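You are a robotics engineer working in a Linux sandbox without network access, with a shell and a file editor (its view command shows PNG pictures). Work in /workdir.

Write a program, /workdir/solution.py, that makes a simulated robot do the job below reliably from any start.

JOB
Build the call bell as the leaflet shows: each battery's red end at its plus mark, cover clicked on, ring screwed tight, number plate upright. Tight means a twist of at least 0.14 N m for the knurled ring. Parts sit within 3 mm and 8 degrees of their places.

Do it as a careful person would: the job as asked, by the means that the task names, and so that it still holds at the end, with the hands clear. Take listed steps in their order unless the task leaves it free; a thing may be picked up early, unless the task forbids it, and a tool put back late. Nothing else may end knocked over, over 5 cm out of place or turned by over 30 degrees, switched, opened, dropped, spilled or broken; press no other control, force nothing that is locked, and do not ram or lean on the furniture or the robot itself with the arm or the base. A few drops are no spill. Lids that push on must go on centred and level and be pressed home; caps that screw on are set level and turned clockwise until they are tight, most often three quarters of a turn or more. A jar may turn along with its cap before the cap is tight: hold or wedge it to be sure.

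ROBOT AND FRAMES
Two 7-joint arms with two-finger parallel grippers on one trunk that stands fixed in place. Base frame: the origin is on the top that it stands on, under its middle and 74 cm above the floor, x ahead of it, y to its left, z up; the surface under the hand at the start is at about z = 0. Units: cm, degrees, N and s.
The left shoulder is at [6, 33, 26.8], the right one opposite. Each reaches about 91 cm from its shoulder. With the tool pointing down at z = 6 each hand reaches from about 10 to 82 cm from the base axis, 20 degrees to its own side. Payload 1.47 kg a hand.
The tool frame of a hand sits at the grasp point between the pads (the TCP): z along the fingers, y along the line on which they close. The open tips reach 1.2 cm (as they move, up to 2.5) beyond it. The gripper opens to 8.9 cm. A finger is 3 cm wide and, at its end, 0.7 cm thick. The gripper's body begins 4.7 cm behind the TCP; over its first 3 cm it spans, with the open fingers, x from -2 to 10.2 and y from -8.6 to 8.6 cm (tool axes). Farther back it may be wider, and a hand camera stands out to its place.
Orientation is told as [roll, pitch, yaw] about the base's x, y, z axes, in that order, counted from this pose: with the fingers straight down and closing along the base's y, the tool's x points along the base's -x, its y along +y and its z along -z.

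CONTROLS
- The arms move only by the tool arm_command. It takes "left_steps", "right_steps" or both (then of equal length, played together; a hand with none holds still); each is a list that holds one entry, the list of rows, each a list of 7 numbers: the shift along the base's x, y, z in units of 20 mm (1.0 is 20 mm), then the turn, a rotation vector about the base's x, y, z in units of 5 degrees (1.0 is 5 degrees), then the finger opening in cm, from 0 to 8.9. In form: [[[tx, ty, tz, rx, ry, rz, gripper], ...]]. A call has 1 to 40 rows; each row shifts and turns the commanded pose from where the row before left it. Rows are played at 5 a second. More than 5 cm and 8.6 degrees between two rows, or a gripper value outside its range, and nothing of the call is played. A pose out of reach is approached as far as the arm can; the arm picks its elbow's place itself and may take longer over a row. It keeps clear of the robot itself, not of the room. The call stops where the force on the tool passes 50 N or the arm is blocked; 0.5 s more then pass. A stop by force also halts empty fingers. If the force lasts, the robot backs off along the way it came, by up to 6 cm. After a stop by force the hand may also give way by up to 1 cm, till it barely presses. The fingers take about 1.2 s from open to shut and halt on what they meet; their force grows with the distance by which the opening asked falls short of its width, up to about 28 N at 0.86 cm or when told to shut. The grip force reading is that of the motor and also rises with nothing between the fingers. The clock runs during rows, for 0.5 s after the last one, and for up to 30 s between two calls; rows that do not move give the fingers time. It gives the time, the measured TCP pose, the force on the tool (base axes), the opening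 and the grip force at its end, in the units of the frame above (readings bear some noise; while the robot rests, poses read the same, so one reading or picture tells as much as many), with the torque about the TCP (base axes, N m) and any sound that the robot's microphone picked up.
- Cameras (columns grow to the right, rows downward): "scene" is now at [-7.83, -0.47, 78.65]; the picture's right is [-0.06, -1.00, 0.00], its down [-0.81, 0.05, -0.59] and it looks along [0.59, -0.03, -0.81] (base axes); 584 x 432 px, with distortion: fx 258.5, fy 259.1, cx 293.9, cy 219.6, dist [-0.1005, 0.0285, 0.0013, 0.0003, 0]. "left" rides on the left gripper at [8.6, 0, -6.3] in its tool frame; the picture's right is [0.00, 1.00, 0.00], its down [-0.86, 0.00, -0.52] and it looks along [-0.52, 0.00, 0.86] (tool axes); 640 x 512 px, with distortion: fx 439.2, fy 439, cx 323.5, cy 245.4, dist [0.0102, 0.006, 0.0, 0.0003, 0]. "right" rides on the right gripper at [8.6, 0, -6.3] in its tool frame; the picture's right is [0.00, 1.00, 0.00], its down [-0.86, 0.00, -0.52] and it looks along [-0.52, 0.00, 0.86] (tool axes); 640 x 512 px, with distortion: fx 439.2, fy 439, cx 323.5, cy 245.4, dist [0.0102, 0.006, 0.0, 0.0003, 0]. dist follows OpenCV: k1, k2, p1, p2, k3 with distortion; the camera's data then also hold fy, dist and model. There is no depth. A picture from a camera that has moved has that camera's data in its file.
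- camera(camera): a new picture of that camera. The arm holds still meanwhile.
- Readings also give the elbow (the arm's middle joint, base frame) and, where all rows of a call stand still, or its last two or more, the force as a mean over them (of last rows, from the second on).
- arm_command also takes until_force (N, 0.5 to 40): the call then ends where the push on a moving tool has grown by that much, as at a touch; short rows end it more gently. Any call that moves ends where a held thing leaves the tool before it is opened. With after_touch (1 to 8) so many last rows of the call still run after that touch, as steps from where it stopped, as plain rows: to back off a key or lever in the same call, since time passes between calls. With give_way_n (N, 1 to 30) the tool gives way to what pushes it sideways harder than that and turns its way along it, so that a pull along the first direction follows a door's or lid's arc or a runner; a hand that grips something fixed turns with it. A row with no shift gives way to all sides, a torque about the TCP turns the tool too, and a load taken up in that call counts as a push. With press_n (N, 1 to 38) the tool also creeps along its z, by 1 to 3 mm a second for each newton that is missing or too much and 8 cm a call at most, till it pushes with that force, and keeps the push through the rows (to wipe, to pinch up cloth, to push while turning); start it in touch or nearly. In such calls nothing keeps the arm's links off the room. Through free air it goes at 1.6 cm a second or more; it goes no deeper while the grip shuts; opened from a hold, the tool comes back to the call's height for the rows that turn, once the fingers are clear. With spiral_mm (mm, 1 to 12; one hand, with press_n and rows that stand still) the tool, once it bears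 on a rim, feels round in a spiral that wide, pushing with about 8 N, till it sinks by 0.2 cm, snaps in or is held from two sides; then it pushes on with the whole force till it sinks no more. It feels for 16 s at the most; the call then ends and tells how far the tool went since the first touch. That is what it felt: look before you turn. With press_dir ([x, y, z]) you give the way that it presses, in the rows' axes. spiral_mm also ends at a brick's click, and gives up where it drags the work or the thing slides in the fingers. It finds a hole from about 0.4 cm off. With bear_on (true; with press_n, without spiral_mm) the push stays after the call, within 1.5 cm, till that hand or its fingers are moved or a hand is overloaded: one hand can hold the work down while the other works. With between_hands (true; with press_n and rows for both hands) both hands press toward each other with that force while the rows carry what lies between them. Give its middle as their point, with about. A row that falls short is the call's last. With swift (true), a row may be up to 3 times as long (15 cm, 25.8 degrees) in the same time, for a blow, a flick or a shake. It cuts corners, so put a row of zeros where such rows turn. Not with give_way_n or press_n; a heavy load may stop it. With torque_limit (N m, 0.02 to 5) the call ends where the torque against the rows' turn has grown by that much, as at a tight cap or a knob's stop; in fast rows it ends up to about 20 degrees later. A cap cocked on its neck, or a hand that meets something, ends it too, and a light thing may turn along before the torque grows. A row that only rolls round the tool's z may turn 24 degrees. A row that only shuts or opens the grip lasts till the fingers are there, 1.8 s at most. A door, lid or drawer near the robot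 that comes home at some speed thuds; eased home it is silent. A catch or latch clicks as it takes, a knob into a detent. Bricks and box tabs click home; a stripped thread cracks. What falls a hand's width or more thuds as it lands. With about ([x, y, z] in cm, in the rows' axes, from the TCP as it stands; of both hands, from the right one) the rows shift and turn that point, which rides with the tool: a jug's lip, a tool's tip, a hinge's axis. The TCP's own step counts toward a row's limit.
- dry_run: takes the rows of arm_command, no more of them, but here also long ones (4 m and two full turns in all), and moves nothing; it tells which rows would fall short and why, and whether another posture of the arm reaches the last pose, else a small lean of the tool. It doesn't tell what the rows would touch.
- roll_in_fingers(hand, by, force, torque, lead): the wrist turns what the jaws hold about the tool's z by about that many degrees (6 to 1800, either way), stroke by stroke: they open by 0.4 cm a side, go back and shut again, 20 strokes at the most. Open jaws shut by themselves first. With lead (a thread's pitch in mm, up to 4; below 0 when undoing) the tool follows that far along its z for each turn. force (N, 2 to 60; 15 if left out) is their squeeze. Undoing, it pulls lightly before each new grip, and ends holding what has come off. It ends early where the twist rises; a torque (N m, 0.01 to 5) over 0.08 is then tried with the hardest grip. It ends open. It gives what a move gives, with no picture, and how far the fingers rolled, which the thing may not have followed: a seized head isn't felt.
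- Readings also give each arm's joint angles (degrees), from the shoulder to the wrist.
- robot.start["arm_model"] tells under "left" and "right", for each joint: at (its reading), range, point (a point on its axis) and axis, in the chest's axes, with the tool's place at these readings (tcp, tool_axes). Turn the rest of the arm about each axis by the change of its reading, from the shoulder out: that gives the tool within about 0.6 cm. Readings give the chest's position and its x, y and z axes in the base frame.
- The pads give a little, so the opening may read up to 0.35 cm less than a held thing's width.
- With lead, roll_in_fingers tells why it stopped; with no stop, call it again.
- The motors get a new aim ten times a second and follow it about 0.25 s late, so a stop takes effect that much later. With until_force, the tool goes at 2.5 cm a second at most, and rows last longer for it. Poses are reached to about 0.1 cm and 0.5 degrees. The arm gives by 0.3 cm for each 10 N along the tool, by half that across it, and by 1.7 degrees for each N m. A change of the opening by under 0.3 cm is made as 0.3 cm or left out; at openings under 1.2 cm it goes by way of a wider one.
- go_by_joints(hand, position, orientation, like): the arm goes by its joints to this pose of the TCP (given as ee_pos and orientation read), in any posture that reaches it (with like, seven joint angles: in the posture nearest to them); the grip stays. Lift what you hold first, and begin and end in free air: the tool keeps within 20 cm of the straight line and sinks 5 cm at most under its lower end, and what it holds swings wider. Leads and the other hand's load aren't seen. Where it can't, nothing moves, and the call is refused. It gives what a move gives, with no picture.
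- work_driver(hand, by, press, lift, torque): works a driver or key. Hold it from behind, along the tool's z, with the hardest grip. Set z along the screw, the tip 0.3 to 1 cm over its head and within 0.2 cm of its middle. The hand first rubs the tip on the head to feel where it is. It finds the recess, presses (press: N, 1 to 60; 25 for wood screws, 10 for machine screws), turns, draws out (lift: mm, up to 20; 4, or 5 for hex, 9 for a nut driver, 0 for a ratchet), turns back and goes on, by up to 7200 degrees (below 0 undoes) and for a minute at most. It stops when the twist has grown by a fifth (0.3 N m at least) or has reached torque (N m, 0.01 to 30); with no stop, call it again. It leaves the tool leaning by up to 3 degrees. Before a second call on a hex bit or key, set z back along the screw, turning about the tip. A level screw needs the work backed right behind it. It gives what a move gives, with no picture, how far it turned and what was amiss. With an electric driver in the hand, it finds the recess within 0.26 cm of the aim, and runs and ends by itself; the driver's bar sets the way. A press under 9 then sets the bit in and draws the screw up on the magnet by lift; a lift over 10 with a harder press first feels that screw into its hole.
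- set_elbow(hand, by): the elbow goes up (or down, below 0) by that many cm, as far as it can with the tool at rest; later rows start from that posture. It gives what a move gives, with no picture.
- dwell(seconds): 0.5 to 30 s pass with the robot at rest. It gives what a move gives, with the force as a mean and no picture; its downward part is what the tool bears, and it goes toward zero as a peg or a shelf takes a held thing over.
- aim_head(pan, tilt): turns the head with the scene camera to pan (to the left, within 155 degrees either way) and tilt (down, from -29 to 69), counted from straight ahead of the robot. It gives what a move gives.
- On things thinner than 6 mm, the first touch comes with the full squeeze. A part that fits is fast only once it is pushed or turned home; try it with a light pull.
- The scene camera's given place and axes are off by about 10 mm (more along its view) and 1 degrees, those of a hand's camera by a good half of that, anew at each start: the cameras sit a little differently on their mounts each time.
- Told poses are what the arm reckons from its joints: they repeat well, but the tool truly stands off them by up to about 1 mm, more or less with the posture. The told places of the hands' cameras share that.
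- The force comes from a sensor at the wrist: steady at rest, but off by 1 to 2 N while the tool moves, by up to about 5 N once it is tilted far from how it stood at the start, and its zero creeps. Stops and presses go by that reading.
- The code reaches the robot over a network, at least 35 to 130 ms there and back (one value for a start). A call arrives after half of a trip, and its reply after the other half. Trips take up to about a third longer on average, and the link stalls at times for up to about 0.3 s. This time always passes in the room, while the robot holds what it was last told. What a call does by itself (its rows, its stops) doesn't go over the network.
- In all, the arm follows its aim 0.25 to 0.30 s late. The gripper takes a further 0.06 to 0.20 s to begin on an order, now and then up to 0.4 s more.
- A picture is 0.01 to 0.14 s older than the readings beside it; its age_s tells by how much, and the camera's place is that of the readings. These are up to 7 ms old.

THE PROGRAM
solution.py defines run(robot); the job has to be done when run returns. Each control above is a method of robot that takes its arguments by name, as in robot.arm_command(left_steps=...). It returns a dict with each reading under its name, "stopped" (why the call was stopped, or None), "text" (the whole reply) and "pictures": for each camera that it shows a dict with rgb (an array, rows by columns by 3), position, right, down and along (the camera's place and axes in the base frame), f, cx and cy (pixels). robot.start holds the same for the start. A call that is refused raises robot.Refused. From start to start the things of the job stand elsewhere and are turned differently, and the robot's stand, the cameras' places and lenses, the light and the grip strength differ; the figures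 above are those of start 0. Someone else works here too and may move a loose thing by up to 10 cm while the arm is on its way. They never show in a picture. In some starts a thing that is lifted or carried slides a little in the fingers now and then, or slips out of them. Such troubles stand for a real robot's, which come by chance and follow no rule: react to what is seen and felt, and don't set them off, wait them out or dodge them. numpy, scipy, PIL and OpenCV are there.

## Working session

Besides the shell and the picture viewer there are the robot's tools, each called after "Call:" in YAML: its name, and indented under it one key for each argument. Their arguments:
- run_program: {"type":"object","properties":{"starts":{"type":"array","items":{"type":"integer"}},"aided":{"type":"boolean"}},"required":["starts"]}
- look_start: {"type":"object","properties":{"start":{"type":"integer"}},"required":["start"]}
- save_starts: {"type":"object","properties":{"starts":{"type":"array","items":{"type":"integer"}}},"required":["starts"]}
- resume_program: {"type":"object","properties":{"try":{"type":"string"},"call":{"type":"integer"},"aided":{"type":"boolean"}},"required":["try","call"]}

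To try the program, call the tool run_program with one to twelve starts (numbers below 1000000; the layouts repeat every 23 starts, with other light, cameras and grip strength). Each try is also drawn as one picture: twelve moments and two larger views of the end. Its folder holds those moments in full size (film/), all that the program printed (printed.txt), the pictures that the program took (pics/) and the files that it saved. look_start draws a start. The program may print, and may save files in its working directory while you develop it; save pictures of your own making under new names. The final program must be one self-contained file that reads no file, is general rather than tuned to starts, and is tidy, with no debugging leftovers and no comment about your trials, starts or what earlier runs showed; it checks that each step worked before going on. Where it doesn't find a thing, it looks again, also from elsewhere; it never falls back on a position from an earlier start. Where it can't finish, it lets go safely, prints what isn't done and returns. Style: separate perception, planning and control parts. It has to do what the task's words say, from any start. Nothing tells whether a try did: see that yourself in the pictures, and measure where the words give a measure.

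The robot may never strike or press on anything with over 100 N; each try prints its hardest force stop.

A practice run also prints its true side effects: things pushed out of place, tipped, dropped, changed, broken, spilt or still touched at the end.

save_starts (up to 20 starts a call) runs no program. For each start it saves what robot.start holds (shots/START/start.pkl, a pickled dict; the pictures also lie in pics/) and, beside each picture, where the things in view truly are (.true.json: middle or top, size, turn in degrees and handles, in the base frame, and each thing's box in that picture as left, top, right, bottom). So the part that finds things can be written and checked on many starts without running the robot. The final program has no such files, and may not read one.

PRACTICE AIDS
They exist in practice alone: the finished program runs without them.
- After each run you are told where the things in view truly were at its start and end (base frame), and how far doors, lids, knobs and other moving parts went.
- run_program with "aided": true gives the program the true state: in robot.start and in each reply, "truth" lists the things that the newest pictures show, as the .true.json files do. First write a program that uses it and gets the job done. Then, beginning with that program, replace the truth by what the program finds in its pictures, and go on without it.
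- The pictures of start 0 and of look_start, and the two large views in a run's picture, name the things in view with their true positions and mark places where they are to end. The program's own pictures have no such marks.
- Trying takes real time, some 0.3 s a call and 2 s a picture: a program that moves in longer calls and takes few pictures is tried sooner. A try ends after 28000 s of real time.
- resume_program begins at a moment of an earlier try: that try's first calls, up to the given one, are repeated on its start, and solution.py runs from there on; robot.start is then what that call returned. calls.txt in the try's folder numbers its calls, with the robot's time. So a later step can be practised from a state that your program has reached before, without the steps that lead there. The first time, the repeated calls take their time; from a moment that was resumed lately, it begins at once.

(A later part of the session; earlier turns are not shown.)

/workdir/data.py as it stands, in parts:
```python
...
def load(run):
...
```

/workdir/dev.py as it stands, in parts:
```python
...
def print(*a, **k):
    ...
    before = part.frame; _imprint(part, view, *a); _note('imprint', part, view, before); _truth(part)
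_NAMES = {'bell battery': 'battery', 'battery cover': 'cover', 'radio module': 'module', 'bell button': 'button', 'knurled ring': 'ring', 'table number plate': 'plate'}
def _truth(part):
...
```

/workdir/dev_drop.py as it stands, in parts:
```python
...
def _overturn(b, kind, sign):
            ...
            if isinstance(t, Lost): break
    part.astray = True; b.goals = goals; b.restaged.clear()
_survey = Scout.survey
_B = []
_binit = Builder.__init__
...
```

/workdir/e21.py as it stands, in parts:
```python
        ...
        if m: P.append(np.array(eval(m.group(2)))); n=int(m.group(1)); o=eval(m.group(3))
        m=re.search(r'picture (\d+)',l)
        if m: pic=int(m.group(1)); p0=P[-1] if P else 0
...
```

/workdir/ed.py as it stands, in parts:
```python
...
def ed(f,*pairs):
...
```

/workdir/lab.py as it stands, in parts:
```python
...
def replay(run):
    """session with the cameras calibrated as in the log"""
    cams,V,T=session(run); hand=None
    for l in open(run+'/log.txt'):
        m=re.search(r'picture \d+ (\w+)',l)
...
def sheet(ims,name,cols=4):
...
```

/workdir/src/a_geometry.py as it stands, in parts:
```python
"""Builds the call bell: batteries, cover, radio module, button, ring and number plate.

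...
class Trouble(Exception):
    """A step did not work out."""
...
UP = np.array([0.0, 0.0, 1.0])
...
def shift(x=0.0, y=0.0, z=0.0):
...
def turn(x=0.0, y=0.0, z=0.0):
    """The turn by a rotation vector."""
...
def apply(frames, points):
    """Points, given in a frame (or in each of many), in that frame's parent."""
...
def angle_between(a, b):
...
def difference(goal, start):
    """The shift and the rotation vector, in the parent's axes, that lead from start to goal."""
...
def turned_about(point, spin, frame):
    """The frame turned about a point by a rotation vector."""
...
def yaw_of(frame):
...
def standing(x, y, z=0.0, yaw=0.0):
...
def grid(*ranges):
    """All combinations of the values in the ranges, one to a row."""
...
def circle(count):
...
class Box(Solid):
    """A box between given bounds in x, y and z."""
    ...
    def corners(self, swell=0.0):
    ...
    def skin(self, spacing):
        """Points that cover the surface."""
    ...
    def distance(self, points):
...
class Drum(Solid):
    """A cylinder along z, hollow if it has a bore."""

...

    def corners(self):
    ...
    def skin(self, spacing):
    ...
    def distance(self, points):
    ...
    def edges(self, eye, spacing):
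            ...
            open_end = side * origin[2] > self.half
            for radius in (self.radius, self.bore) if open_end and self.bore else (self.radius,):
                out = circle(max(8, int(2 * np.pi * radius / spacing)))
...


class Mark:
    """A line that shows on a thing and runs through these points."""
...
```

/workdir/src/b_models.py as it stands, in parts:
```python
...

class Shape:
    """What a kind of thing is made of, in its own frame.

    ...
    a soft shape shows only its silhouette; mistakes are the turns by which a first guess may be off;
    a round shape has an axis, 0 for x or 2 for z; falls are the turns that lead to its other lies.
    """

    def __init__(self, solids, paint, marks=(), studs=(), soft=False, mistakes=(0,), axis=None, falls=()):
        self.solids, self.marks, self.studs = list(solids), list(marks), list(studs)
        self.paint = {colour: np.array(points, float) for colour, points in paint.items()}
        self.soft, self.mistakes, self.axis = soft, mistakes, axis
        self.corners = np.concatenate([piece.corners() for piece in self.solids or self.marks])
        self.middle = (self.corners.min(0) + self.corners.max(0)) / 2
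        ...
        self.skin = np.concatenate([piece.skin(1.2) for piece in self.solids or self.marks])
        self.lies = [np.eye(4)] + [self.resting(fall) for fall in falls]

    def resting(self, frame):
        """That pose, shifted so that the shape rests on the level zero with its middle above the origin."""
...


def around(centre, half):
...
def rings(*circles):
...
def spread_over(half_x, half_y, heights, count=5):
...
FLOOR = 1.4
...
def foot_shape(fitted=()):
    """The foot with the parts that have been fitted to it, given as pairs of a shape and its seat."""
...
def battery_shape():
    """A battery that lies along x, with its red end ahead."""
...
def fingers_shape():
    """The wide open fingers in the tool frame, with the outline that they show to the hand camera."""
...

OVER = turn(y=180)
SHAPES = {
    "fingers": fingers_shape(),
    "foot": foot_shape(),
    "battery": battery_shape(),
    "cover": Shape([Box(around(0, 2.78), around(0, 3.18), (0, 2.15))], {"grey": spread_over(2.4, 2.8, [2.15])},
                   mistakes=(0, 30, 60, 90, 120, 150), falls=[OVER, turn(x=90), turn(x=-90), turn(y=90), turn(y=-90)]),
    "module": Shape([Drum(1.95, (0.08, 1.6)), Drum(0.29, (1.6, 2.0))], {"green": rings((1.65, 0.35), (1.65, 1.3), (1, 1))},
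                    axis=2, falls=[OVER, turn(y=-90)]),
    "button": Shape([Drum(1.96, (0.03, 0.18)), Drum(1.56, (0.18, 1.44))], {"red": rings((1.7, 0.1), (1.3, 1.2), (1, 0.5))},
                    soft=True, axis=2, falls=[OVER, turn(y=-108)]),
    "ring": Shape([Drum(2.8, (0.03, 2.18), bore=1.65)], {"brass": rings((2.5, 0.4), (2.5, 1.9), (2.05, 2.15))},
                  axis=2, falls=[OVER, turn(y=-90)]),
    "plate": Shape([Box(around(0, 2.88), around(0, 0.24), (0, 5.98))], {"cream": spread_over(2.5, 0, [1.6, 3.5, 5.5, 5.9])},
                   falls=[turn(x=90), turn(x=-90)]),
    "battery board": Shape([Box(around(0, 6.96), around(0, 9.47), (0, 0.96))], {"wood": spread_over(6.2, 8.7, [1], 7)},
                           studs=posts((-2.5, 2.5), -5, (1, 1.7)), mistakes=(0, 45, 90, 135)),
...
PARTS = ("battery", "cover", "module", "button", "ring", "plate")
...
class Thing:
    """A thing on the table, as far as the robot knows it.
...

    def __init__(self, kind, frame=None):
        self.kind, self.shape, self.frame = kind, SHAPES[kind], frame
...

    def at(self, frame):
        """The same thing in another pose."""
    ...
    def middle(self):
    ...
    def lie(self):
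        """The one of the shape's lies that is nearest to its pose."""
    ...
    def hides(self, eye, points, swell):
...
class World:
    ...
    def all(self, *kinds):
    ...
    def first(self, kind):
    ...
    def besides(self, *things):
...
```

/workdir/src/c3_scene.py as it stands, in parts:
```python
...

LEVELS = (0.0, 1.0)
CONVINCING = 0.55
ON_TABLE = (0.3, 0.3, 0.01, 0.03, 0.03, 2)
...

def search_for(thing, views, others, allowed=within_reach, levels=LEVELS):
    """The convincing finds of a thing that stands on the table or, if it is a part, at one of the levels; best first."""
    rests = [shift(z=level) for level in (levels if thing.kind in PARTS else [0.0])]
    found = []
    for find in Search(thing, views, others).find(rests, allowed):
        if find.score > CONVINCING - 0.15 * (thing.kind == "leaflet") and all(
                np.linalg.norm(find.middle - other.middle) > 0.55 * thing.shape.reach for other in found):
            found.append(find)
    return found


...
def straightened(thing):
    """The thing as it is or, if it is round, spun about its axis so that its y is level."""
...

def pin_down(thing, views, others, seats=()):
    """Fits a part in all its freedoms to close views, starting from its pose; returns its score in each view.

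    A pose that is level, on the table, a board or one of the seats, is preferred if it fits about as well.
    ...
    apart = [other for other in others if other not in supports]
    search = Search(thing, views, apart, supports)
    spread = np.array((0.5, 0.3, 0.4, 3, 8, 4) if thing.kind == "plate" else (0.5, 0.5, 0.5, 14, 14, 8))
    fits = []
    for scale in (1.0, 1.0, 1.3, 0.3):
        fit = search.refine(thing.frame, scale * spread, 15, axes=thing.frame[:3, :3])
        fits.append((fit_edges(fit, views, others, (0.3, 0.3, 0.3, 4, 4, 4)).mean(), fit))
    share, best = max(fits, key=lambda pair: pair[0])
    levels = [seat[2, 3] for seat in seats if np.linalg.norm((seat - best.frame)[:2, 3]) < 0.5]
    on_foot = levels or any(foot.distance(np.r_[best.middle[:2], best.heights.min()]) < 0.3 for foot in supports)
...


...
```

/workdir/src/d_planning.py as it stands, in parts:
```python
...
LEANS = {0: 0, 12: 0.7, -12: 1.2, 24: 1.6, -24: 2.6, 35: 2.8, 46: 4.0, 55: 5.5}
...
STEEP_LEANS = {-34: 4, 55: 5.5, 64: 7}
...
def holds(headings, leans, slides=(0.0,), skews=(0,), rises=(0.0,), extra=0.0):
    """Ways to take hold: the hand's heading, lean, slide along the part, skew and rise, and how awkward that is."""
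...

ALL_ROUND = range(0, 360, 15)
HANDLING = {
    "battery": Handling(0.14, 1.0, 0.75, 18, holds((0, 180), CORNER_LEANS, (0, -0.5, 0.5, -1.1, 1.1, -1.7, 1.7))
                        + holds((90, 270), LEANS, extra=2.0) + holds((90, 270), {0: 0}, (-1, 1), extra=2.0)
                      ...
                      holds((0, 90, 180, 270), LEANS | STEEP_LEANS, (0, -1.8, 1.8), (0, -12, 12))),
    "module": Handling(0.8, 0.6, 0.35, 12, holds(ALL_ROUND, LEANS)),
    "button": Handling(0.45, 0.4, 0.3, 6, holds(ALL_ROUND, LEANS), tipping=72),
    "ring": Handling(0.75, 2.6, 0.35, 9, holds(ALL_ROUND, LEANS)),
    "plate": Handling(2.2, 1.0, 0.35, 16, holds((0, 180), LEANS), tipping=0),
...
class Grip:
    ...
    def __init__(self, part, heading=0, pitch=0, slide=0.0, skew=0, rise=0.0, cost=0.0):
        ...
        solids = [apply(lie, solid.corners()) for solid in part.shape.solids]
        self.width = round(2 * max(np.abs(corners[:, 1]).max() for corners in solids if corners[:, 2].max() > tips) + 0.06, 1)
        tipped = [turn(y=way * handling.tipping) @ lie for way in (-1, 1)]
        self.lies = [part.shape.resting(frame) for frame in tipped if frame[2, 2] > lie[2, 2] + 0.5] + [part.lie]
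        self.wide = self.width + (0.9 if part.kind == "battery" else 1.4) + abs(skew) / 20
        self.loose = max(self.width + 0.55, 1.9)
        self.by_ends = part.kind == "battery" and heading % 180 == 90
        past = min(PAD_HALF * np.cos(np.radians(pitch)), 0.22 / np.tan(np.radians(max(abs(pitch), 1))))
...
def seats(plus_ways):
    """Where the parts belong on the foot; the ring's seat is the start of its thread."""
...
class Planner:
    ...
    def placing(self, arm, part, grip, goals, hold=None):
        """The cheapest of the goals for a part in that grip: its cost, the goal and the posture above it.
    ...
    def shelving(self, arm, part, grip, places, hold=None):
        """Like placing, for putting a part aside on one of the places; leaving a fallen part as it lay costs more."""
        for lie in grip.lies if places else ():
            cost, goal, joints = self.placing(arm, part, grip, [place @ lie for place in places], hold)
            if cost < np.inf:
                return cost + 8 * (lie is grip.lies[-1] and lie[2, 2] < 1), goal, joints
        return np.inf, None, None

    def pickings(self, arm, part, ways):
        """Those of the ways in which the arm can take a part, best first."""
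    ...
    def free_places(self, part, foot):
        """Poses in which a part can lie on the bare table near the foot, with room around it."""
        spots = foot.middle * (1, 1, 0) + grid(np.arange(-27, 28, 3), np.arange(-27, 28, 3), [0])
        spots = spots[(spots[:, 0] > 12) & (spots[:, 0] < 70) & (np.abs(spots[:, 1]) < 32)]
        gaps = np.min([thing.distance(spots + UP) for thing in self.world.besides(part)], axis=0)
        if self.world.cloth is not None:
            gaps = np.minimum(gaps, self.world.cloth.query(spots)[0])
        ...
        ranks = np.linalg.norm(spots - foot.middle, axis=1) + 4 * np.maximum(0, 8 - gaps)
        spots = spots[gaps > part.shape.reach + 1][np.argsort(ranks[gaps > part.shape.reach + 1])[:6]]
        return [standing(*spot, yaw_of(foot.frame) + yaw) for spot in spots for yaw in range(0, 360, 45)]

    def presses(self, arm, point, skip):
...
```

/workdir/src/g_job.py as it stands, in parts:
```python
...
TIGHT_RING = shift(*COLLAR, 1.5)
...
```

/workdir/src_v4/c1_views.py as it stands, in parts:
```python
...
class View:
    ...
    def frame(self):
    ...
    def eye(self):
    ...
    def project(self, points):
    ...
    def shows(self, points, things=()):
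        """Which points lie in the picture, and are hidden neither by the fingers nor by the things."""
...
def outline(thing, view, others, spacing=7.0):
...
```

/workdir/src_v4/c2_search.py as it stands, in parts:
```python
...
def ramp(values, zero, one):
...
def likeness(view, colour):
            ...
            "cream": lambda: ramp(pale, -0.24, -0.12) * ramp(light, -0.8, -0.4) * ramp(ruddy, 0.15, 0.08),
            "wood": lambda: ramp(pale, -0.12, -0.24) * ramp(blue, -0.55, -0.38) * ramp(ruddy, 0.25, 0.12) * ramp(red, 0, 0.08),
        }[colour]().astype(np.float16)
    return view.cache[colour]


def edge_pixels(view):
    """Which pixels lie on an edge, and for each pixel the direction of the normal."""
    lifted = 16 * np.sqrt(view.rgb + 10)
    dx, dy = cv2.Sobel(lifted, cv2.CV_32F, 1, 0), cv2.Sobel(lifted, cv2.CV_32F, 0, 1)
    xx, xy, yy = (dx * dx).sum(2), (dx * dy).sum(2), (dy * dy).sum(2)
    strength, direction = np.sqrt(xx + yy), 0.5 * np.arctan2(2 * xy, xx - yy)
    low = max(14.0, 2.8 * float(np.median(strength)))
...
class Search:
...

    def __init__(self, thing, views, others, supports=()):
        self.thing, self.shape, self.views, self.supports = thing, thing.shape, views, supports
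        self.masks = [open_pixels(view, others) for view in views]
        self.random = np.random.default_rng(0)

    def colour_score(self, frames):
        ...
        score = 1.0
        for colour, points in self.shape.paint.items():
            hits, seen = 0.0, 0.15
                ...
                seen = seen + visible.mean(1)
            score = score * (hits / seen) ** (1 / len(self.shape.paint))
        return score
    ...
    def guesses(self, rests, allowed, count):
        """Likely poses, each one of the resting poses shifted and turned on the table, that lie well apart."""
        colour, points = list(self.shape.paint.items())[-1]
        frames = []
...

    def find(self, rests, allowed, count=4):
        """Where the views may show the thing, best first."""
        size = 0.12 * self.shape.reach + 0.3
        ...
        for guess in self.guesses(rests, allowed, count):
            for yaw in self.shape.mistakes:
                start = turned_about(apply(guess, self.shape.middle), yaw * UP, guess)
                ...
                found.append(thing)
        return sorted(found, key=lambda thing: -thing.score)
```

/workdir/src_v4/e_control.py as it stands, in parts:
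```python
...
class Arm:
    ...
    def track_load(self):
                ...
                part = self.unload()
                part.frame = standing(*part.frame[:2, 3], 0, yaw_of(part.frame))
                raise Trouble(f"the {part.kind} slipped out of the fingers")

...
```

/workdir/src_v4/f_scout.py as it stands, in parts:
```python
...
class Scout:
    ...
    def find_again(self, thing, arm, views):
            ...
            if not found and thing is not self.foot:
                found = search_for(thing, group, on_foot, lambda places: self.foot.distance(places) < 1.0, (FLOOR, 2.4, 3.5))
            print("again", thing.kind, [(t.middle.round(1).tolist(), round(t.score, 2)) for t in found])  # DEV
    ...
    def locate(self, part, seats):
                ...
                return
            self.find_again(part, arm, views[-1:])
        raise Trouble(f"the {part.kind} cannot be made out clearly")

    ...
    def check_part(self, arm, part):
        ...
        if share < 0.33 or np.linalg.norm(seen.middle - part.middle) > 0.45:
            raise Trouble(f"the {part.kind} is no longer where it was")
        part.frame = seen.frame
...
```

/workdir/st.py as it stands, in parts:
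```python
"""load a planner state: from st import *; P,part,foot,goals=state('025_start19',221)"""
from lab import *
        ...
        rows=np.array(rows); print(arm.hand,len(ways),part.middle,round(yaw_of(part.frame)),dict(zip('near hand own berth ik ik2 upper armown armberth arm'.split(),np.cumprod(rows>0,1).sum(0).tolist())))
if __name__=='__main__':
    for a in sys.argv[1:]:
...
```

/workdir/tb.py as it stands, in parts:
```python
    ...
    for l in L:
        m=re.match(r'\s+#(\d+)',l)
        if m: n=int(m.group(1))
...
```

```bash
cd /workdir && cat > p1.py <<'EOF'
from ed import ed
ed('a_geometry.py', '"""A cylinder along z, hollow if it has a bore."""', '"""A cylinder along z; it may have a bore, which shows at its top."""',
 'if open_end and self.bore else', 'if open_end and side * self.bore > 0 else')
ed('d_planning.py',
'''        self.width = round(2 * max(np.abs(corners[:, 1]).max() for corners in solids if corners[:, 2].max() > tips) + 0.06, 1)
''', '''        self.width = round(max(np.ptp(corners[:, 1]) for corners in solids if corners[:, 2].max() > tips) + 0.06, 1)
''',
'''        self.loose = max(self.width + 0.55, 1.9)
''', '''        self.loose = max(round(np.ptp(solids[0][:, 1]) + 0.6, 2), 1.9)
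''',
'''        for lie in grip.lies if places else ():
            cost, goal, joints = self.placing(arm, part, grip, [place @ lie for place in places], hold)
            if cost < np.inf:
                return cost + 8 * (lie is grip.lies[-1] and lie[2, 2] < 1), goal, joints
''', '''        for lie in grip.lies if places else ():
            untipped = lie is grip.lies[-1] and lie[2, 2] < 1
            goals = [place @ lie for place in places if not untipped or np.linalg.norm(difference(place @ lie, part.frame)[1]) > 60]
            cost, goal, joints = self.placing(arm, part, grip, goals, hold)
            if cost < np.inf:
                return cost + 8 * untipped, goal, joints
''',
'''leaving a fallen part as it lay costs more.''', '''a fallen part that cannot be tipped is turned.''',
'''        """Poses in which a part can lie on the bare table near the foot, with room around it."""
        spots = foot.middle * (1, 1, 0) + grid(np.arange(-27, 28, 3), np.arange(-27, 28, 3), [0])
        spots = spots[(spots[:, 0] > 12) & (spots[:, 0] < 70) & (np.abs(spots[:, 1]) < 32)]
        gaps = np.min([thing.distance(spots + UP) for thing in self.world.besides(part)], axis=0)
''', '''        """Poses in which a part can lie on the bare table with room around it, at some places that lie well apart."""
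        spots = grid(np.arange(14, 76, 2), np.arange(-30, 31, 2), [0])
        gaps = np.min([thing.distance(spots + height * UP) - height / 5
                       for thing in self.world.besides(part) for height in (1, 8, 16, 24)], axis=0)
''',
'''        spots = spots[gaps > part.shape.reach + 1][np.argsort(ranks[gaps > part.shape.reach + 1])[:6]]
        return [standing(*spot, yaw_of(foot.frame) + yaw) for spot in spots for yaw in range(0, 360, 45)]
''', '''        chosen = []
        for k in np.argsort(ranks):
            if gaps[k] > part.shape.reach + 1 and all(np.linalg.norm(spots[k] - spot) > 6.5 for spot in chosen):
                chosen.append(spots[k])
        return [standing(*spot, yaw_of(foot.frame) + yaw) for spot in chosen[:7] for yaw in range(0, 360, 45)]
''',
'''ALL_ROUND = range(0, 360, 15)
''', '''ALL_ROUND = range(0, 360, 15)
ROUND_WAYS = holds(ALL_ROUND, LEANS), holds(ALL_ROUND, LEANS | STEEP_LEANS, (-0.7,))
''',
'12, holds(ALL_ROUND, LEANS))', '12, *ROUND_WAYS)', '6, holds(ALL_ROUND, LEANS), tip', '6, *ROUND_WAYS, tip', '9, holds(ALL_ROUND, LEANS))', '9, *ROUND_WAYS)')
EOF
python p1.py; cat > e30.py <<'EOF'
from lab import *
ims=[]
for run,ns,fr in(('025_start19',(12,13),(48.93,26.37,163.9,1)),('025_start24',(12,13),(62.81,28.05,-101.8,-1))):
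    cams,V=replay('runs/'+run); t=Thing('plate'); t.frame=standing(fr[0],fr[1],0,fr[2])@t.shape.resting(turn(x=90*fr[3]))
    for n in ns:
        xs=np.linspace(-3.2,3.2,321); zs=np.linspace(6.2,-.2,321); P=np.stack(np.broadcast_arrays(xs[None],.24*fr[3],zs[:,None]),-1)
        px=V[n].project(apply(t.frame,P.reshape(-1,3))).reshape(321,321,2).astype(np.float32); im=cv2.remap(cv2.imread(V[n].file),px,None,cv2.INTER_LINEAR)
        for k in range(7): im[10+50*k,::4]=255; im[::4,10+50*k]=255
        ims.append(im)
sheet(ims,'a.png')
EOF
python e30.py
```

```text
(no output)
```

View /workdir/v/a.png

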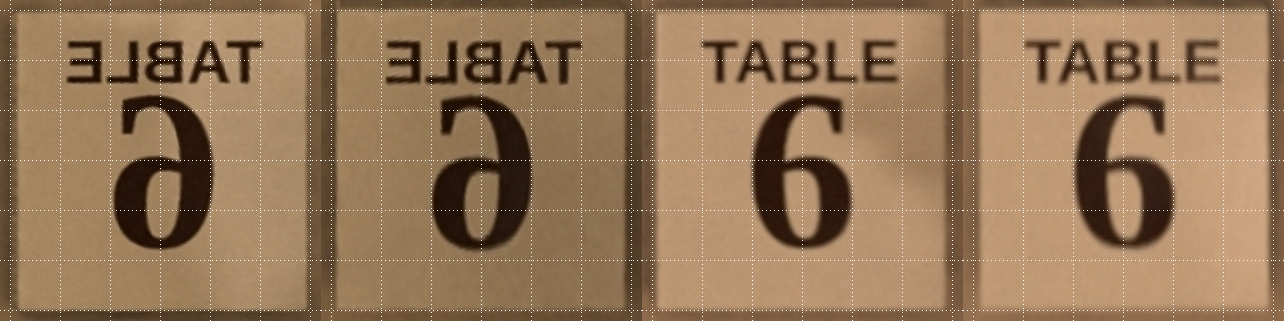

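```bash
cd /workdir && cat > p1.py <<'EOF'
from ed import ed
import re
s=open('src/b_models.py').read()
a=s.index('OVER = turn'); b=s.index('    "battery board"')
s=s[:a]+'''def cover_shape():
    rim = Mark(grid(around(0, 2.57), around(0, 2.97), [0])[[0, 1, 3, 2, 0]]).skin(0.4)
    falls = Falls([OVER, turn(x=90), turn(x=-90), turn(y=90), turn(y=-90)], rim, {"print": spread_over(2.4, 2.8, [0.4, 1.8], 4)})
    return Shape([Box(around(0, 2.78), around(0, 3.18), (0, 2.15))], {"grey": spread_over(2.4, 2.8, [2.15])},
                 mistakes=range(0, 180, 30), falls=falls)


def plate_shape():
    heading = grid(np.linspace(-1.8, 1.8, 10), (-0.24, 0.24), (4.7, 5.2))
    margins = np.r_[grid((-2.4, 2.4), [0], (1.5, 2.5, 3.5)), spread_over(2.4, 0, [0.4])[::5]]
    falls = Falls([turn(x=90), turn(x=-90)], heading, {"blank": margins, "ink": np.r_[heading[::3], grid([0], [0], (2, 3, 4))]})
    return Shape([Box(around(0, 2.88), around(0, 0.24), (0, 5.98))], {"cream": spread_over(2.5, 0, [1.6, 3.5, 5.5, 5.9])}, falls=falls)


SHAPES = {
    "fingers": fingers_shape(),
    "foot": foot_shape(),
    "battery": battery_shape(),
    "cover": cover_shape(),
    "module": Shape([Drum(1.95, (0.08, 1.6)), Drum(0.29, (1.6, 2.0))], {"green": rings((1.65, 0.35), (1.65, 1.3), (1, 1))},
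                    axis=2, falls=Falls([OVER, turn(y=-90)], rings((0.9, 1.6), (1.2, 1.6), (1.5, 1.6)))),
    "button": Shape([Drum(1.96, (0.03, 0.18)), Drum(1.56, (0.18, 1.44))], {"red": rings((1.7, 0.1), (1.3, 1.2), (1, 0.5))},
                    soft=True, axis=2, falls=Falls([OVER, turn(y=-106)], rings((0.15, 1.44), (0.3, 1.44), (0.45, 1.44)))),
    "ring": Shape([Drum(2.8, (0.03, 2.18), bore=1.65)], {"brass": rings((2.5, 0.4), (2.5, 1.9), (2.05, 2.15))},
                  axis=2, falls=Falls([OVER, turn(y=-90)], 2.45 * circle(36))),
    "plate": plate_shape(),
'''+s[b:]
open('src/b_models.py','w').write(s)
ed('b_models.py',
'''class Shape:
''', '''OVER = turn(y=180)


class Falls:
    """What a part is like when it has fallen: the turns that lead to its other lies, and its paint in those.

    pattern gives points on one face that show edges, by which that face is told from its like.
    """

    def __init__(self, turns=(), pattern=(), paint=None):
        self.turns, self.pattern, self.paint = turns, np.reshape(pattern, (-1, 3)), paint


class Shape:
''',
'; falls are the turns that lead to its other lies.', '.',
'falls=()):\n        self.solids', 'falls=Falls()):\n        self.solids',
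'''        self.soft, self.mistakes, self.axis = soft, mistakes, axis
''', '''        self.soft, self.mistakes, self.axis, self.falls = soft, mistakes, axis, falls
''', 'for fall in falls]', 'for fall in falls.turns]')
ed('c2_search.py',
'''    return view.cache[colour]
''', '''    return view.cache[colour]


def lettering(view, light):
    """How much each pixel seems to lie among thin dark strokes on a light ground."""
    size = max(2, round(0.55 * view.focal[0] / view.eye[2]))
    strokes = cv2.morphologyEx(light, cv2.MORPH_BLACKHAT, np.ones((2 * size + 1, 2 * size + 1)))
    return cv2.dilate(ramp(strokes, 0.25, 0.5) * ramp(light + strokes, -0.5, -0.2), np.ones((size | 1, size | 1)))
''',
'''            "wood": lambda''', '''            "ink": lambda: lettering(view, light),
            "blank": lambda: likeness(view, "cream") * (1 - likeness(view, "ink")),
            "wood": lambda''',
'''        self.masks = [open_pixels(view, others) for view in views]
''', '''        fallen = thing.frame is not None and not thing.upright
        self.paint = fallen and self.shape.falls.paint or self.shape.paint
        self.mistakes = range(0, 360, 45) if fallen else self.shape.mistakes
        self.masks = [open_pixels(view, others) for view in views]
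''',
'in self.shape.paint.items():', 'in self.paint.items():', 'len(self.shape.paint)', 'len(self.paint)', 'list(self.shape.paint.items())', 'list(self.paint.items())')
ed('c3_scene.py',
'''    """The convincing finds of a thing that stands on the table or, if it is a part, at one of the levels; best first."""
    rests = [shift(z=level) for level in (levels if thing.kind in PARTS else [0.0])]
    found = []
    for find in Search(thing, views, others).find(rests, allowed):
''', '''    """The convincing finds of a thing that stands on the table or, if it is a part, at one of the levels; best first."""
    found = []
    for find in sightings(thing, views, others, allowed, levels if thing.kind in PARTS else [0.0], 4):
''',
'''def search_for(''', '''def sightings(thing, views, others, allowed, levels, count):
    """Poses in which the views may show a thing, upright or, if it is astray, in any of its lies; best first."""
    finds = []
    for lie in thing.shape.lies[:None if thing.astray else 1]:
        finds += Search(thing.at(lie), views, others).find([shift(z=level) @ lie for level in levels], allowed, count)
    return sorted(finds, key=lambda find: -find.score)


def search_for(''',
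'''def pin_down(thing, views, others, seats=()):
    """Fits a part in all its freedoms to close views, starting from its pose; returns its score in each view.
''', '''def pattern_match(part, views, others):
    """How clearly the views show the part's pattern where it would be; below zero, they show that it is not there."""
    points, total = apply(part.frame, part.shape.falls.pattern), 0.0
    for view in views if len(points) else ():
        pixels = view.project(points[view.shows(points, others) & ~part.hides(view.eye, points, -0.04)])
        own_edges = view.project(apply(part.frame, outline(part, view, (), 2.0)[0]))
        pixels = pixels[cdist(pixels, own_edges).min(1, initial=9) > 3]
        total += ((view.read(edge_distances(view).min(0), pixels) < 2) - 0.3).sum() / len(points)
    return total / len(views)


def free_fit(part, views, others, supports):
    """The best fit of a part in all its freedoms, and its share of agreeing edges; one that is astray is tried in all lies."""
    apart = [other for other in others if other not in supports]
    starts = [(part, scale) for scale in (1.0, 1.0, 1.3, 0.3)]
    if part.astray:
        finds = sightings(part, views, apart, lambda places: np.linalg.norm((places - part.middle)[:, :2], axis=1) < 7,
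                          LEVELS + FOOT_LEVELS * len(supports), 1)
        starts += [(find, scale) for find in finds if find.score > finds[0].score - 0.15 for scale in (1.0, 0.3)]
    fits = []
    for start, scale in starts:
        spread = np.array((0.5, 0.3, 0.4, 3, 8, 4) if part.kind == "plate" and start.upright else (0.5, 0.5, 0.5, 14, 14, 8))
        search = Search(start, views, apart, supports)
        fit = straightened(search.refine(start.frame, scale * spread, 15, axes=start.frame[:3, :3]))
        share = fit_edges(fit, views, others, (0.3, 0.3, 0.3, 4, 4, 4)).mean()
        fits.append((share + part.astray * (search.score(fit) + pattern_match(fit, views, others)), share, fit))
    return max(fits, key=lambda each: each[0])[1:]


def pin_down(thing, views, others, seats=()):
    """Fits a part to close views, starting from its pose; returns its score in each view.
''',
'''    search = Search(thing, views, apart, supports)
    spread = np.array((0.5, 0.3, 0.4, 3, 8, 4) if thing.kind == "plate" else (0.5, 0.5, 0.5, 14, 14, 8))
    fits = []
    for scale in (1.0, 1.0, 1.3, 0.3):
        fit = search.refine(thing.frame, scale * spread, 15, axes=thing.frame[:3, :3])
        fits.append((fit_edges(fit, views, others, (0.3, 0.3, 0.3, 4, 4, 4)).mean(), fit))
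    share, best = max(fits, key=lambda pair: pair[0])
''', '''    share, best = free_fit(thing, views, others, supports)
''',
'LEVELS = (0.0, 1.0)\n', 'LEVELS, FOOT_LEVELS = (0.0, 1.0), (FLOOR, 2.4, 3.5)\n')
ed('f_scout.py', '(FLOOR, 2.4, 3.5))', 'FOOT_LEVELS)',
'''            self.find_again(part, arm, views[-1:])
''', '''            part.astray = True
            self.find_again(part, arm, views[-1:])
''',
'''            raise Trouble(f"the {part.kind} is no longer where it was")''', '''            part.astray = True
            raise Trouble(f"the {part.kind} is no longer where it was")''')
ed('c2_search.py', '''    def find(self, rests, allowed, count=4):
        """Where the views may show the thing, best first."""''', '''    def find(self, rests, allowed, count):
        """Where the views may show the thing."""''', '        return sorted(found, key=lambda thing: -thing.score)\n', '        return found\n')
ed('e_control.py', '''                part.frame = standing(*part.frame[:2, 3], 0, yaw_of(part.frame))
''', '''                part.frame, part.astray = standing(*part.middle[:2], 0, yaw_of(part.frame)), True
''')
EOF
python p1.py; cat > e31.py <<'EOF'
"""astray pin_down and search on logged locate views: python e31.py run kinds"""
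import lab
from lab import *
import io,contextlib,os
NM={'bell battery': 'battery', 'battery cover': 'cover', 'radio module': 'module', 'bell button': 'button', 'knurled ring': 'ring', 'table number plate': 'plate'}
def cases(run):
    n=pic=0; out=[]
    for l in open(run+'/log.txt'):
        m=re.match(r'\s+#(\d+)',l); n=int(m.group(1)) if m else n
        p=re.search(r'picture (\d+)',l); pic=int(p.group(1)) if p else pic
        m=re.match(r'locate (\w+) \[(.*?)\] yaw (\S+) tilt (\S+) \[(.*?)\]',l)
        if m: out.append((n,pic,m.group(1),np.array(m.group(2).split(),float),float(m.group(3)),float(m.group(4)),np.array(m.group(5).split(),float)))
    return out
def world_at(run,n,kind,mid):
    fs=sorted(glob.glob(run+'/state*.pkl'),key=lambda f:abs(int(f[-7:-4])-n))
    d=[d for d in(pickle.load(open(f,'rb')) for f in fs) if any(k==kind for k,_ in d['things'])][0]
    T=[Thing(k,f) for k,f in d['things']]; me=min((t for t in T if t.kind==kind),key=lambda t:np.linalg.norm(t.middle-mid)); T.remove(me)
    foot=[t for t in T if t.kind=='foot'][0]; S=seats([1,1]); S['ring']=[TIGHT_RING]
    foot.shape=foot_shape([(SHAPES[k],S[k][0]) for k in PARTS[1:] if k!=kind and not any(t.kind==k for t in T)])
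    return T,[foot.frame@s for s in seats([1,1])[kind]]
if __name__=='__main__':
  rng=np.random.default_rng(0)
  for run in sorted(glob.glob('runs/'+sys.argv[1])):
    cams,V=replay(run); last=None
    for n,pic,kind,mid,yaw,tilt,sc in cases(run):
        if kind not in sys.argv[2] or sc.max()<.5 or last is not None and np.linalg.norm(mid-last)<.4: continue
        last=mid; T,S=world_at(run,n,kind,mid); t=Thing(kind,standing(*(mid[:2]+rng.uniform(-2,2,2)),0,rng.uniform(0,360))); t.astray=True; t0=time.time(); vs=V[pic-1:pic+1]
        with contextlib.redirect_stdout(io.StringIO()): s=pin_down(t,vs,T,S)
        tw=t.at(turned_about(apply(t.frame,t.shape.solids[0].frame[:3,3]),180*t.frame[:3,1],t.frame))
        print(run[5:],pic,kind,'was z%.1f yaw %.0f tilt %.0f'%(mid[2],yaw,tilt),'| d',t.middle-mid,'yaw %.0f tilt %.0f'%(yaw_of(t.frame),angle_between(t.frame[:3,2],UP)),s,'pat %.2f twin %.2f'%(pattern_match(t,vs,T),pattern_match(tw,vs,T)),'%.0fs'%(time.time()-t0),'  <<<<'*int(abs(tilt-angle_between(t.frame[:3,2],UP))>10 or np.linalg.norm(t.middle-mid)>.3))
        for v in vs: v.cache={}
EOF
export OMP_NUM_THREADS=1; python e31.py 025_start19 plate,module,button,ring,cover > /tmp/a1 2>&1 & python e31.py 025_start24 plate,module,button,ring,cover > /tmp/a2 2>&1; wait; cat /tmp/a1 /tmp/a2
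```

```text
025_start19 9 plate was z3.9 yaw 176 tilt 0 | d [-0.    0.01 -0.94] yaw -4 tilt 0 [0.75 0.46] pat -0.01 twin 0.00 1s   <<<<
025_start19 13 plate was z0.2 yaw 164 tilt 90 | d [ 0. -0.  0.] yaw -16 tilt 90 [0.76 0.77] pat 0.29 twin -0.07 1s 
025_start19 16 module was z2.0 yaw -133 tilt 0 | d [ 0.   -0.01  0.  ] yaw -134 tilt 0 [0.74 0.62] pat 0.69 twin 0.00 1s 
025_start19 20 module was z1.9 yaw 45 tilt 90 | d [-0.32 -0.19  0.  ] yaw 27 tilt 90 [0.73 0.62] pat 0.02 twin 0.32 1s   <<<<
025_start19 29 module was z1.0 yaw 25 tilt 180 | d [ 0.  0. -0.] yaw -43 tilt 180 [0.74 0.8 ] pat 0.00 twin -0.30 1s 
025_start19 32 button was z1.7 yaw 156 tilt 0 | d [0.   0.01 0.  ] yaw 160 tilt 0 [0.61 0.78] pat 0.48 twin 0.00 1s 
025_start19 36 button was z1.7 yaw 65 tilt 108 | d [ 0.01 -0.    0.01] yaw 66 tilt 106 [0.7  0.69] pat 0.27 twin 0.00 1s 
025_start19 41 button was z0.8 yaw 152 tilt 180 | d [ 0.  0. -0.] yaw 136 tilt 180 [0.82 0.8 ] pat 0.00 twin -0.30 1s 
025_start19 44 ring was z2.1 yaw -56 tilt 0 | d [ 0.   -0.01  0.  ] yaw -51 tilt 0 [0.74 0.49] pat 0.00 twin -0.15 1s 
025_start19 55 cover was z2.0 yaw 129 tilt 0 | d [-0. -0.  0.] yaw 129 tilt 0 [0.82 0.79] pat 0.00 twin -0.27 2s 
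025_start24 9 plate was z3.9 yaw -172 tilt 0 | d [0.17 0.3  0.05] yaw 7 tilt 0 [0.42 0.38] pat 0.14 twin 0.05 1s   <<<<
025_start24 13 plate was z0.2 yaw -102 tilt 90 | d [0. 0. 0.] yaw 78 tilt 90 [0.77 0.75] pat 0.29 twin -0.07 1s 
025_start24 16 module was z1.7 yaw -82 tilt 24 | d [ 0.  0. -0.] yaw -82 tilt 24 [0.81 0.8 ] pat 0.62 twin 0.00 1s 
025_start24 20 module was z1.9 yaw 79 tilt 90 | d [-0.08 -0.4   0.  ] yaw 79 tilt 90 [0.73 0.75] pat 0.00 twin 0.40 1s   <<<<
025_start24 25 module was z1.0 yaw -160 tilt 180 | d [ 0.  0. -0.] yaw -162 tilt 180 [0.79 0.8 ] pat 0.00 twin -0.30 1s 
025_start24 28 button was z1.7 yaw -116 tilt 0 | d [ 0.  0. -0.] yaw -107 tilt 0 [0.8 0.8] pat 0.57 twin 0.00 1s 
025_start24 31 button was z1.7 yaw -87 tilt 0 | d [-0.  0. -0.] yaw -84 tilt 0 [0.83 0.76] pat 0.59 twin 0.00 1s 
025_start24 42 button was z2.0 yaw 124 tilt 3 | d [-0.02  0.03 -1.29] yaw -21 tilt 180 [0.82 0.8 ] pat 0.00 twin 0.03 1s   <<<<
025_start24 48 ring was z2.0 yaw 30 tilt 0 | d [-0. -0.  0.] yaw 31 tilt 0 [0.84 0.78] pat 0.00 twin -0.29 1s 
025_start24 52 ring was z2.8 yaw 168 tilt 90 | d [-0. -0.  0.] yaw 168 tilt 90 [0.78 0.73] pat -0.16 twin 0.00 1s 
025_start24 65 cover was z2.0 yaw 46 tilt 0 | d [-0.  0.  0.] yaw 46 tilt 0 [0.81 0.82] pat 0.00 twin -0.28 3s 
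025_start24 69 cover was z2.8 yaw 38 tilt 90 | d [-0.  0. -0.] yaw -142 tilt 90 [0.56 0.6 ] pat 0.01 twin -0.11 3s 
```

```bash
cd /workdir && cat > p1.py <<'EOF'
from ed import ed
ed('c2_search.py', 'for yaw in self.shape.mistakes', 'for yaw in self.mistakes',
'def __init__(self, thing, views, others, supports=()):', 'def __init__(self, thing, views, others, supports=(), fallen=False):',
'fallen = thing.frame is not None and not thing.upright', 'fallen = fallen or not thing.upright')
ed('c3_scene.py', '''        finds += Search(thing.at(lie), views, others).find([shift(z=level) @ lie for level in levels], allowed, count)
''', '''        search = Search(thing, views, others, fallen=thing.astray)
        finds += search.find([shift(z=level) @ lie for level in levels], allowed, count)
''', '''for find in finds if find.score > finds[0].score - 0.15 for scale in (1.0, 0.3)]''', '''for find in finds[:12] if find.score > finds[0].score - 0.2 for scale in (1.0, 0.3)]''')
ed('b_models.py', 'def __init__(self, kind, frame=None):', 'def __init__(self, kind, frame=np.eye(4)):')
EOF
python p1.py; cat > e32.py <<'EOF'
"""wide search for astray parts: python e32.py run:pic:kind ..."""
from e31 import *
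for a in sys.argv[1:]:
    r,ps,kinds=a.split(':'); run='runs/'+r; cams,V=replay(run); C=cases(run)
    for p in map(int,ps.split(',')):
      for kind in kinds.split(','):
        c=min((c for c in C if c[2]==kind),key=lambda c:abs(c[1]-p)); T,S=world_at(run,c[0],kind,c[3]); t=Thing(kind); t.astray=True; t0=time.time()
        F=sightings(t,[V[p]],T,within_reach,LEVELS,4); G=[]
        for f in F:
            if all(np.linalg.norm(f.middle-g.middle)>3 for g in G): G.append(f)
        print(r[4:],p,kind,c[3].round(1),[(f.middle.round(1).tolist(),round(angle_between(f.frame[:3,2],UP)),round(f.score,2)) for f in G[:3]],'%.0fs'%(time.time()-t0))
EOF
export OMP_NUM_THREADS=1; (python e31.py 025_start19 plate,module; python e32.py 025_start19:14,21,30,2,3,4,5:plate 025_start19:21,30:module 025_start19:37,42:button) > /tmp/a1 2>&1 & (python e31.py 025_start24 plate,module,ring,cover;  python e32.py 025_start24:14,21,2,3,4,5:plate 025_start24:21,26:module 025_start24:53:ring 025_start24:70:cover) > /tmp/a2 2>&1; wait; cat /tmp/a1 /tmp/a2
```

```text
025_start19 9 plate was z3.9 yaw 176 tilt 0 | d [-0.    0.01 -0.94] yaw -4 tilt 0 [0.75 0.46] pat -0.01 twin 0.00 3s   <<<<
025_start19 13 plate was z0.2 yaw 164 tilt 90 | d [ 0. -0.  0.] yaw -16 tilt 90 [0.76 0.77] pat 0.29 twin -0.07 2s 
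025_start19 16 module was z2.0 yaw -133 tilt 0 | d [ 0.   -0.01 -0.  ] yaw -135 tilt 0 [0.75 0.63] pat 0.69 twin 0.00 3s 
025_start19 20 module was z1.9 yaw 45 tilt 90 | d [ 0.03 -0.    0.  ] yaw 28 tilt 90 [0.71 0.62] pat 0.32 twin 0.04 2s 
025_start19 29 module was z1.0 yaw 25 tilt 180 | d [ 0.  0. -0.] yaw -60 tilt 180 [0.73 0.8 ] pat 0.00 twin -0.30 3s 
start19 14 plate [48.9 26.4  0.2] [([49.1, 26.3, 0.2], 90, 0.81), ([50.1, 29.6, 4.0], 0, 0.51), ([28.0, 23.8, 4.0], 0, 0.4)] 1s
start19 21 plate [48.9 26.4  0.2] [([48.7, 26.3, 0.2], 90, 0.86), ([49.0, 28.3, 3.0], 0, 0.52), ([2.9, 42.5, 3.0], 0, 0.16)] 1s
start19 30 plate [48.9 26.4  0.2] [([48.8, 26.4, 0.2], 90, 0.71), ([48.3, 25.2, 3.0], 0, 0.48), ([56.0, 18.2, 4.0], 0, 0.45)] 1s
start19 2 plate [66.3  5.7  3.9] [([56.8, 16.3, 3.0], 0, 0.37), ([28.0, 22.0, 4.0], 0, 0.31), ([57.8, 22.7, 3.0], 0, 0.3)] 1s
start19 3 plate [66.3  5.7  3.9] [([54.3, 11.5, 4.0], 0, 0.37), ([54.9, 4.2, 1.2], 90, 0.37), ([55.2, 15.2, 3.0], 0, 0.32)] 1s
start19 4 plate [66.3  5.7  3.9] [([56.9, 18.8, 3.0], 0, 0.45), ([56.5, 12.5, 3.0], 0, 0.45), ([57.2, 10.4, 0.2], 90, 0.24)] 1s
start19 5 plate [66.3  5.7  3.9] [([38.3, 6.8, 1.2], 90, 0.43), ([38.0, 8.3, 4.0], 0, 0.38), ([37.3, 12.3, 4.0], 0, 0.34)] 1s
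start19 21 module [36.7 29.2  2. ] [([36.6, 29.2, 2.0], 90, 0.77)] 1s
start19 30 module [36.7 29.2  1. ] [([36.5, 29.2, 1.0], 180, 0.83)] 1s
start19 37 button [40.2 17.3  1.7] [([40.2, 17.2, 1.7], 106, 0.78)] 1s
start19 42 button [39.8 17.1  0.8] [([39.7, 17.1, 0.7], 180, 0.87)] 1s
025_start24 9 plate was z3.9 yaw -172 tilt 0 | d [0.17 0.3  0.05] yaw 7 tilt 0 [0.42 0.38] pat 0.14 twin 0.05 3s   <<<<
025_start24 13 plate was z0.2 yaw -102 tilt 90 | d [0. 0. 0.] yaw 78 tilt 90 [0.77 0.75] pat 0.29 twin -0.07 2s 
025_start24 16 module was z1.7 yaw -82 tilt 24 | d [ 0.  0. -0.] yaw -82 tilt 24 [0.81 0.79] pat 0.62 twin 0.00 3s 
025_start24 20 module was z1.9 yaw 79 tilt 90 | d [0. 0. 0.] yaw 79 tilt 90 [0.62 0.76] pat 0.42 twin 0.00 3s 
025_start24 25 module was z1.0 yaw -160 tilt 180 | d [ 0.01  0.   -0.  ] yaw -151 tilt 180 [0.79 0.8 ] pat 0.00 twin -0.30 3s 
025_start24 48 ring was z2.0 yaw 30 tilt 0 | d [-0. -0.  0.] yaw 30 tilt 0 [0.85 0.77] pat 0.00 twin -0.29 2s 
025_start24 52 ring was z2.8 yaw 168 tilt 90 | d [-0. -0.  0.] yaw 168 tilt 90 [0.8  0.62] pat 0.00 twin -0.16 2s 
025_start24 65 cover was z2.0 yaw 46 tilt 0 | d [-0.  0.  0.] yaw -134 tilt 0 [0.81 0.82] pat 0.00 twin -0.28 2s 
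025_start24 69 cover was z2.8 yaw 38 tilt 90 | d [-0.  0. -0.] yaw -142 tilt 90 [0.56 0.6 ] pat 0.01 twin -0.11 3s 
start24 14 plate [62.8 28.   0.2] [([62.8, 28.0, 0.2], 90, 0.84), ([65.5, 27.5, 3.0], 0, 0.6), ([70.4, 22.1, 3.0], 0, 0.4)] 1s
start24 21 plate [62.8 28.   0.2] [([62.8, 28.0, 0.2], 90, 0.82), ([64.7, 27.9, 3.0], 0, 0.52), ([65.8, 17.2, 4.0], 0, 0.41)] 1s
start24 2 plate [76.7  5.   3.9] [([49.5, 8.7, 3.0], 0, 0.4), ([31.9, 19.6, 4.0], 0, 0.34), ([49.6, 7.2, 0.2], 90, 0.33)] 1s
start24 3 plate [76.7  5.   3.9] [([26.9, 2.4, 3.0], 0, 0.39), ([29.3, -1.1, 3.0], 0, 0.39), ([-7.7, 34.8, 1.2], 90, 0.38)] 1s
start24 4 plate [76.7  5.   3.9] [([64.4, 17.0, 3.0], 0, 0.44), ([64.9, 12.9, 3.0], 0, 0.39), ([65.4, 5.8, 4.0], 0, 0.39)] 1s
start24 5 plate [76.7  5.   3.9] [([43.6, 11.2, 4.0], 0, 0.36), ([43.5, 14.2, 4.0], 0, 0.34), ([48.8, 8.9, 0.2], 90, 0.27)] 1s
start24 21 module [50.4 31.1  2. ] [([50.4, 31.1, 2.0], 90, 0.76)] 1s
start24 26 module [50.5 31.1  1. ] [([50.5, 31.0, 1.0], 180, 0.83)] 1s
start24 53 ring [41.5 28.2  2.8] [([41.5, 28.1, 2.8], 90, 0.73)] 1s
start24 70 cover [62.4  4.1  2.8] [([62.4, 4.2, 2.8], 90, 0.57), ([62.3, -20.4, 1.1], 0, 0.48), ([61.8, -19.2, 3.8], 90, 0.42)] 2s
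```

```bash
cd /workdir && sed -i 's/ramp(light + strokes, -0.5, -0.2)/ramp(light + strokes, -0.8, -0.45)/' src/c2_search.py && cat > e33.py <<'EOF'
from e31 import *
run='runs/025_start24'; cams,V=replay(run); t=Thing('cover'); t.frame=standing(62.4,4.11,0,38.3)@t.shape.resting(turn(y=90))
for yaw in (38.3,128.3):
  for lie in (2,4):
    t.frame=standing(62.4,4.11,0,yaw)@t.shape.lies[lie]
    print(yaw,lie,[round(Search(t,[V[n]],[]).score(t),2) for n in(68,69,70)])
t.frame=standing(62.4,4.11,0,38.3)@t.shape.lies[4]
for n in(68,69,70):
    v=V[n]; px=v.project(apply(t.frame,t.shape.falls.paint['print'])); l,r,b=[v.read(x,px) for x in tones(v)]; s=Search(t,[v],[])
    print(n,'light',np.percentile(l,[10,50,90]),'pale',np.percentile(b-r,[10,50,90]),'ruddy',np.percentile(r+.45*b,[10,50,90]),s.colour_score(t.frame[None]))
EOF
python e33.py; cat > e34.py <<'EOF'
from e31 import *
for run in sorted(glob.glob('runs/024*')):
    C=[c for c in cases(run) if c[2]=='plate']
    if not C: continue
    cams,V=replay(run); T,S=world_at(run,0,'plate',C[0][3]); t=Thing('plate'); t.astray=True; o=[]
    for p in (2,3,4,5):
        F=sightings(t,[V[p]],T,within_reach,LEVELS,4); good=[f.score for f in F if np.linalg.norm(f.middle-C[0][3])<1.5]; bad=[f.score for f in F if np.linalg.norm(f.middle-C[0][3])>6]
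        o.append('%.2f/%.2f'%(max(good+[0]),max(bad+[0])))
    print(run[5:],*o)
EOF
python e34.py
```

```text
38.3 2 [0.07, 0.01, 0.13]
38.3 4 [0.42, 0.45, 0.47]
128.3 2 [0.23, 0.38, 0.31]
128.3 4 [0.03, 0.01, 0.11]
68 light [-0.88 -0.71 -0.23] pale [0.04 0.07 0.23] ruddy [-0.01  0.    0.02] [0.36]
69 light [-0.83 -0.78 -0.74] pale [0.15 0.18 0.19] ruddy [-0.02 -0.    0.02] [0.46]
70 light [-0.86 -0.71 -0.38] pale [0.02 0.08 0.24] ruddy [-0.02  0.    0.02] [0.44]
024_start12 0.00/0.40 0.00/0.35 0.00/0.45 0.00/0.50
024_start13 0.00/0.49 0.00/0.45 0.00/0.48 0.00/0.44
024_start15 0.00/0.40 0.00/0.38 0.00/0.46 0.00/0.51
024_start17 0.00/0.37 0.00/0.46 0.00/0.45 0.00/0.39
024_start19 0.00/0.39 0.00/0.39 0.00/0.43 0.00/0.46
024_start21 0.00/0.46 0.00/0.41 0.00/0.55 0.00/0.43
024_start22 0.00/0.37 0.00/0.37 0.00/0.42 0.00/0.53
024_start24 0.00/0.35 0.00/0.38 0.00/0.43 0.00/0.39
024_start3 0.00/0.44 0.00/0.45 0.00/0.45 0.00/0.66
```

```bash
cd /workdir && for r in 01 020 021 022 023 024; do python tb.py $r; done 2>/dev/null | grep -o "^0[0-9_a-z]*\|[a-z]*:is no longer\|[a-z]*:foot has been moved\|[a-z]*:slipped" | uniq | tr '\n' ' ' | sed 's/ 0/\n0/g' | grep : | cut -c1-170; grep -l "check plate" runs/0*/log.txt | wc -l
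```

```text
019_start0 pla:is no longer
021_start0 rin:is no longer
021_start1 bat:slipped
021_start5 bat:foot has been moved
021_start11 bat:slipped
023_start4 bat:slipped
023_start25 mod:is no longer but:is no longer
023_start39 mod:slipped
024_start3 bat:slipped
024_start4 bat:slipped
024_start7 mod:is no longer
024_start12 bat:slipped
024_start13 pla:slipped pla:is no longer
024_start17 rin:slipped
024_start20 mod:slipped
024_start22 bat:slipped
28
```

```bash
cd /workdir && python lg.py 019_start0 s | grep -n "plate" | head -12 | cut -c1-200; for r in 023 024; do python tb.py $r; done | grep again | cut -c1-200; grep -h "^again" runs/02[0-4]*/log.txt | awk '{print $2}' | sort | uniq -c
```

```text
135:295/p70 locate plate [73.46 -0.59 3.92] yaw -178.5 tilt 0.2 [0.77 0.7]
139:298/p71  check plate 0.79 [0.04 0.01 0. -0.03 -0. 0.14]
140:304/p72  load plate [0.92 0.88 0.96 0.68] change [-0.74 -0.03 1.43 0.18 1.56 1.36] score 0.73
142:307/p73  load plate [0.99 0.77 0.82 0.66] change [-0.01 -0.02 -0. -0.02 0.2 -0.04] score 0.64
144:312/p74  load plate [0.54 0.79 0. 0.] change [-0.34 0.02 0.88 -0.75 0.19 0.3] score 0.69
148:320/p76 locate plate [49.73 5.19 4.06] yaw 95.9 tilt 2.5 [0.61 0.17]
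149:320/p76 again plate
150:322/p77 again plate
151:324/p78 again plate [([42.6, -6.8, 4.0], 0.65)]
152:329/p80 locate plate [42.51 -7.2 3.94] yaw 176.1 tilt 5.0 [0.71 0.]
153:329/p80 again plate
154:331/p81 again plate [([54.0, -1.9, 4.4], 0.62)]
023_start4 ref 2 cpu 11.0 | #80 bat:slipped out of fingers; #86,88,90,98,117 again(0); #117 bat:is nowhere to be seen; #121,123,125,135,154 again(0); #154 bat:is nowhere to be seen; #158,160,162,172,1
023_start25 ref 8 cpu 10.7 | #207 mod:is no longer where it was; #218 but:is no longer where it was; #222 again; #276,285,314,323 but:it did not go into its seat
023_start39 ref 3 cpu 11.5 | #91,105 bat:it did not go into its seat; #214 mod:slipped out of fingers; #218 again; #375 pla:it did not go into its seat
024_start4 ref 2 cpu 12.2 | #84 bat:slipped out of fingers; #88,132 again; #158 cov:it did not go into its seat; #158,158,158,158,158,158,158,158,158,158,158 cov:there is no free place for it
024_start12 ref 0 cpu 11.7 | #81 bat:slipped out of fingers; #110 again; #217,228,265,277 but:it did not go into its seat
024_start13 ref 3 cpu 11.9 | #223 but:it did not go into its seat; #273 again; #327,330 pla:left hand met something on its way; #337 pla:slipped out of fingers; #341,343,345 again(0); #353 again; #357
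024_start15 ref 0 cpu 11.7 | #57,72,89,104,119,134,149,164,181,196 bat:it is not home yet; #323 mod:it did not go into its seat; #393 mod:there is no way to get hold of it; #421 again
024_start22 ref 0 cpu 11.8 | #73 bat:slipped out of fingers; #77 again; #90 bat:fingers did not close on it; #94 again
     61 battery
      1 button
      1 cover
      4 foot
      2 module
     54 plate
     11 ring
```

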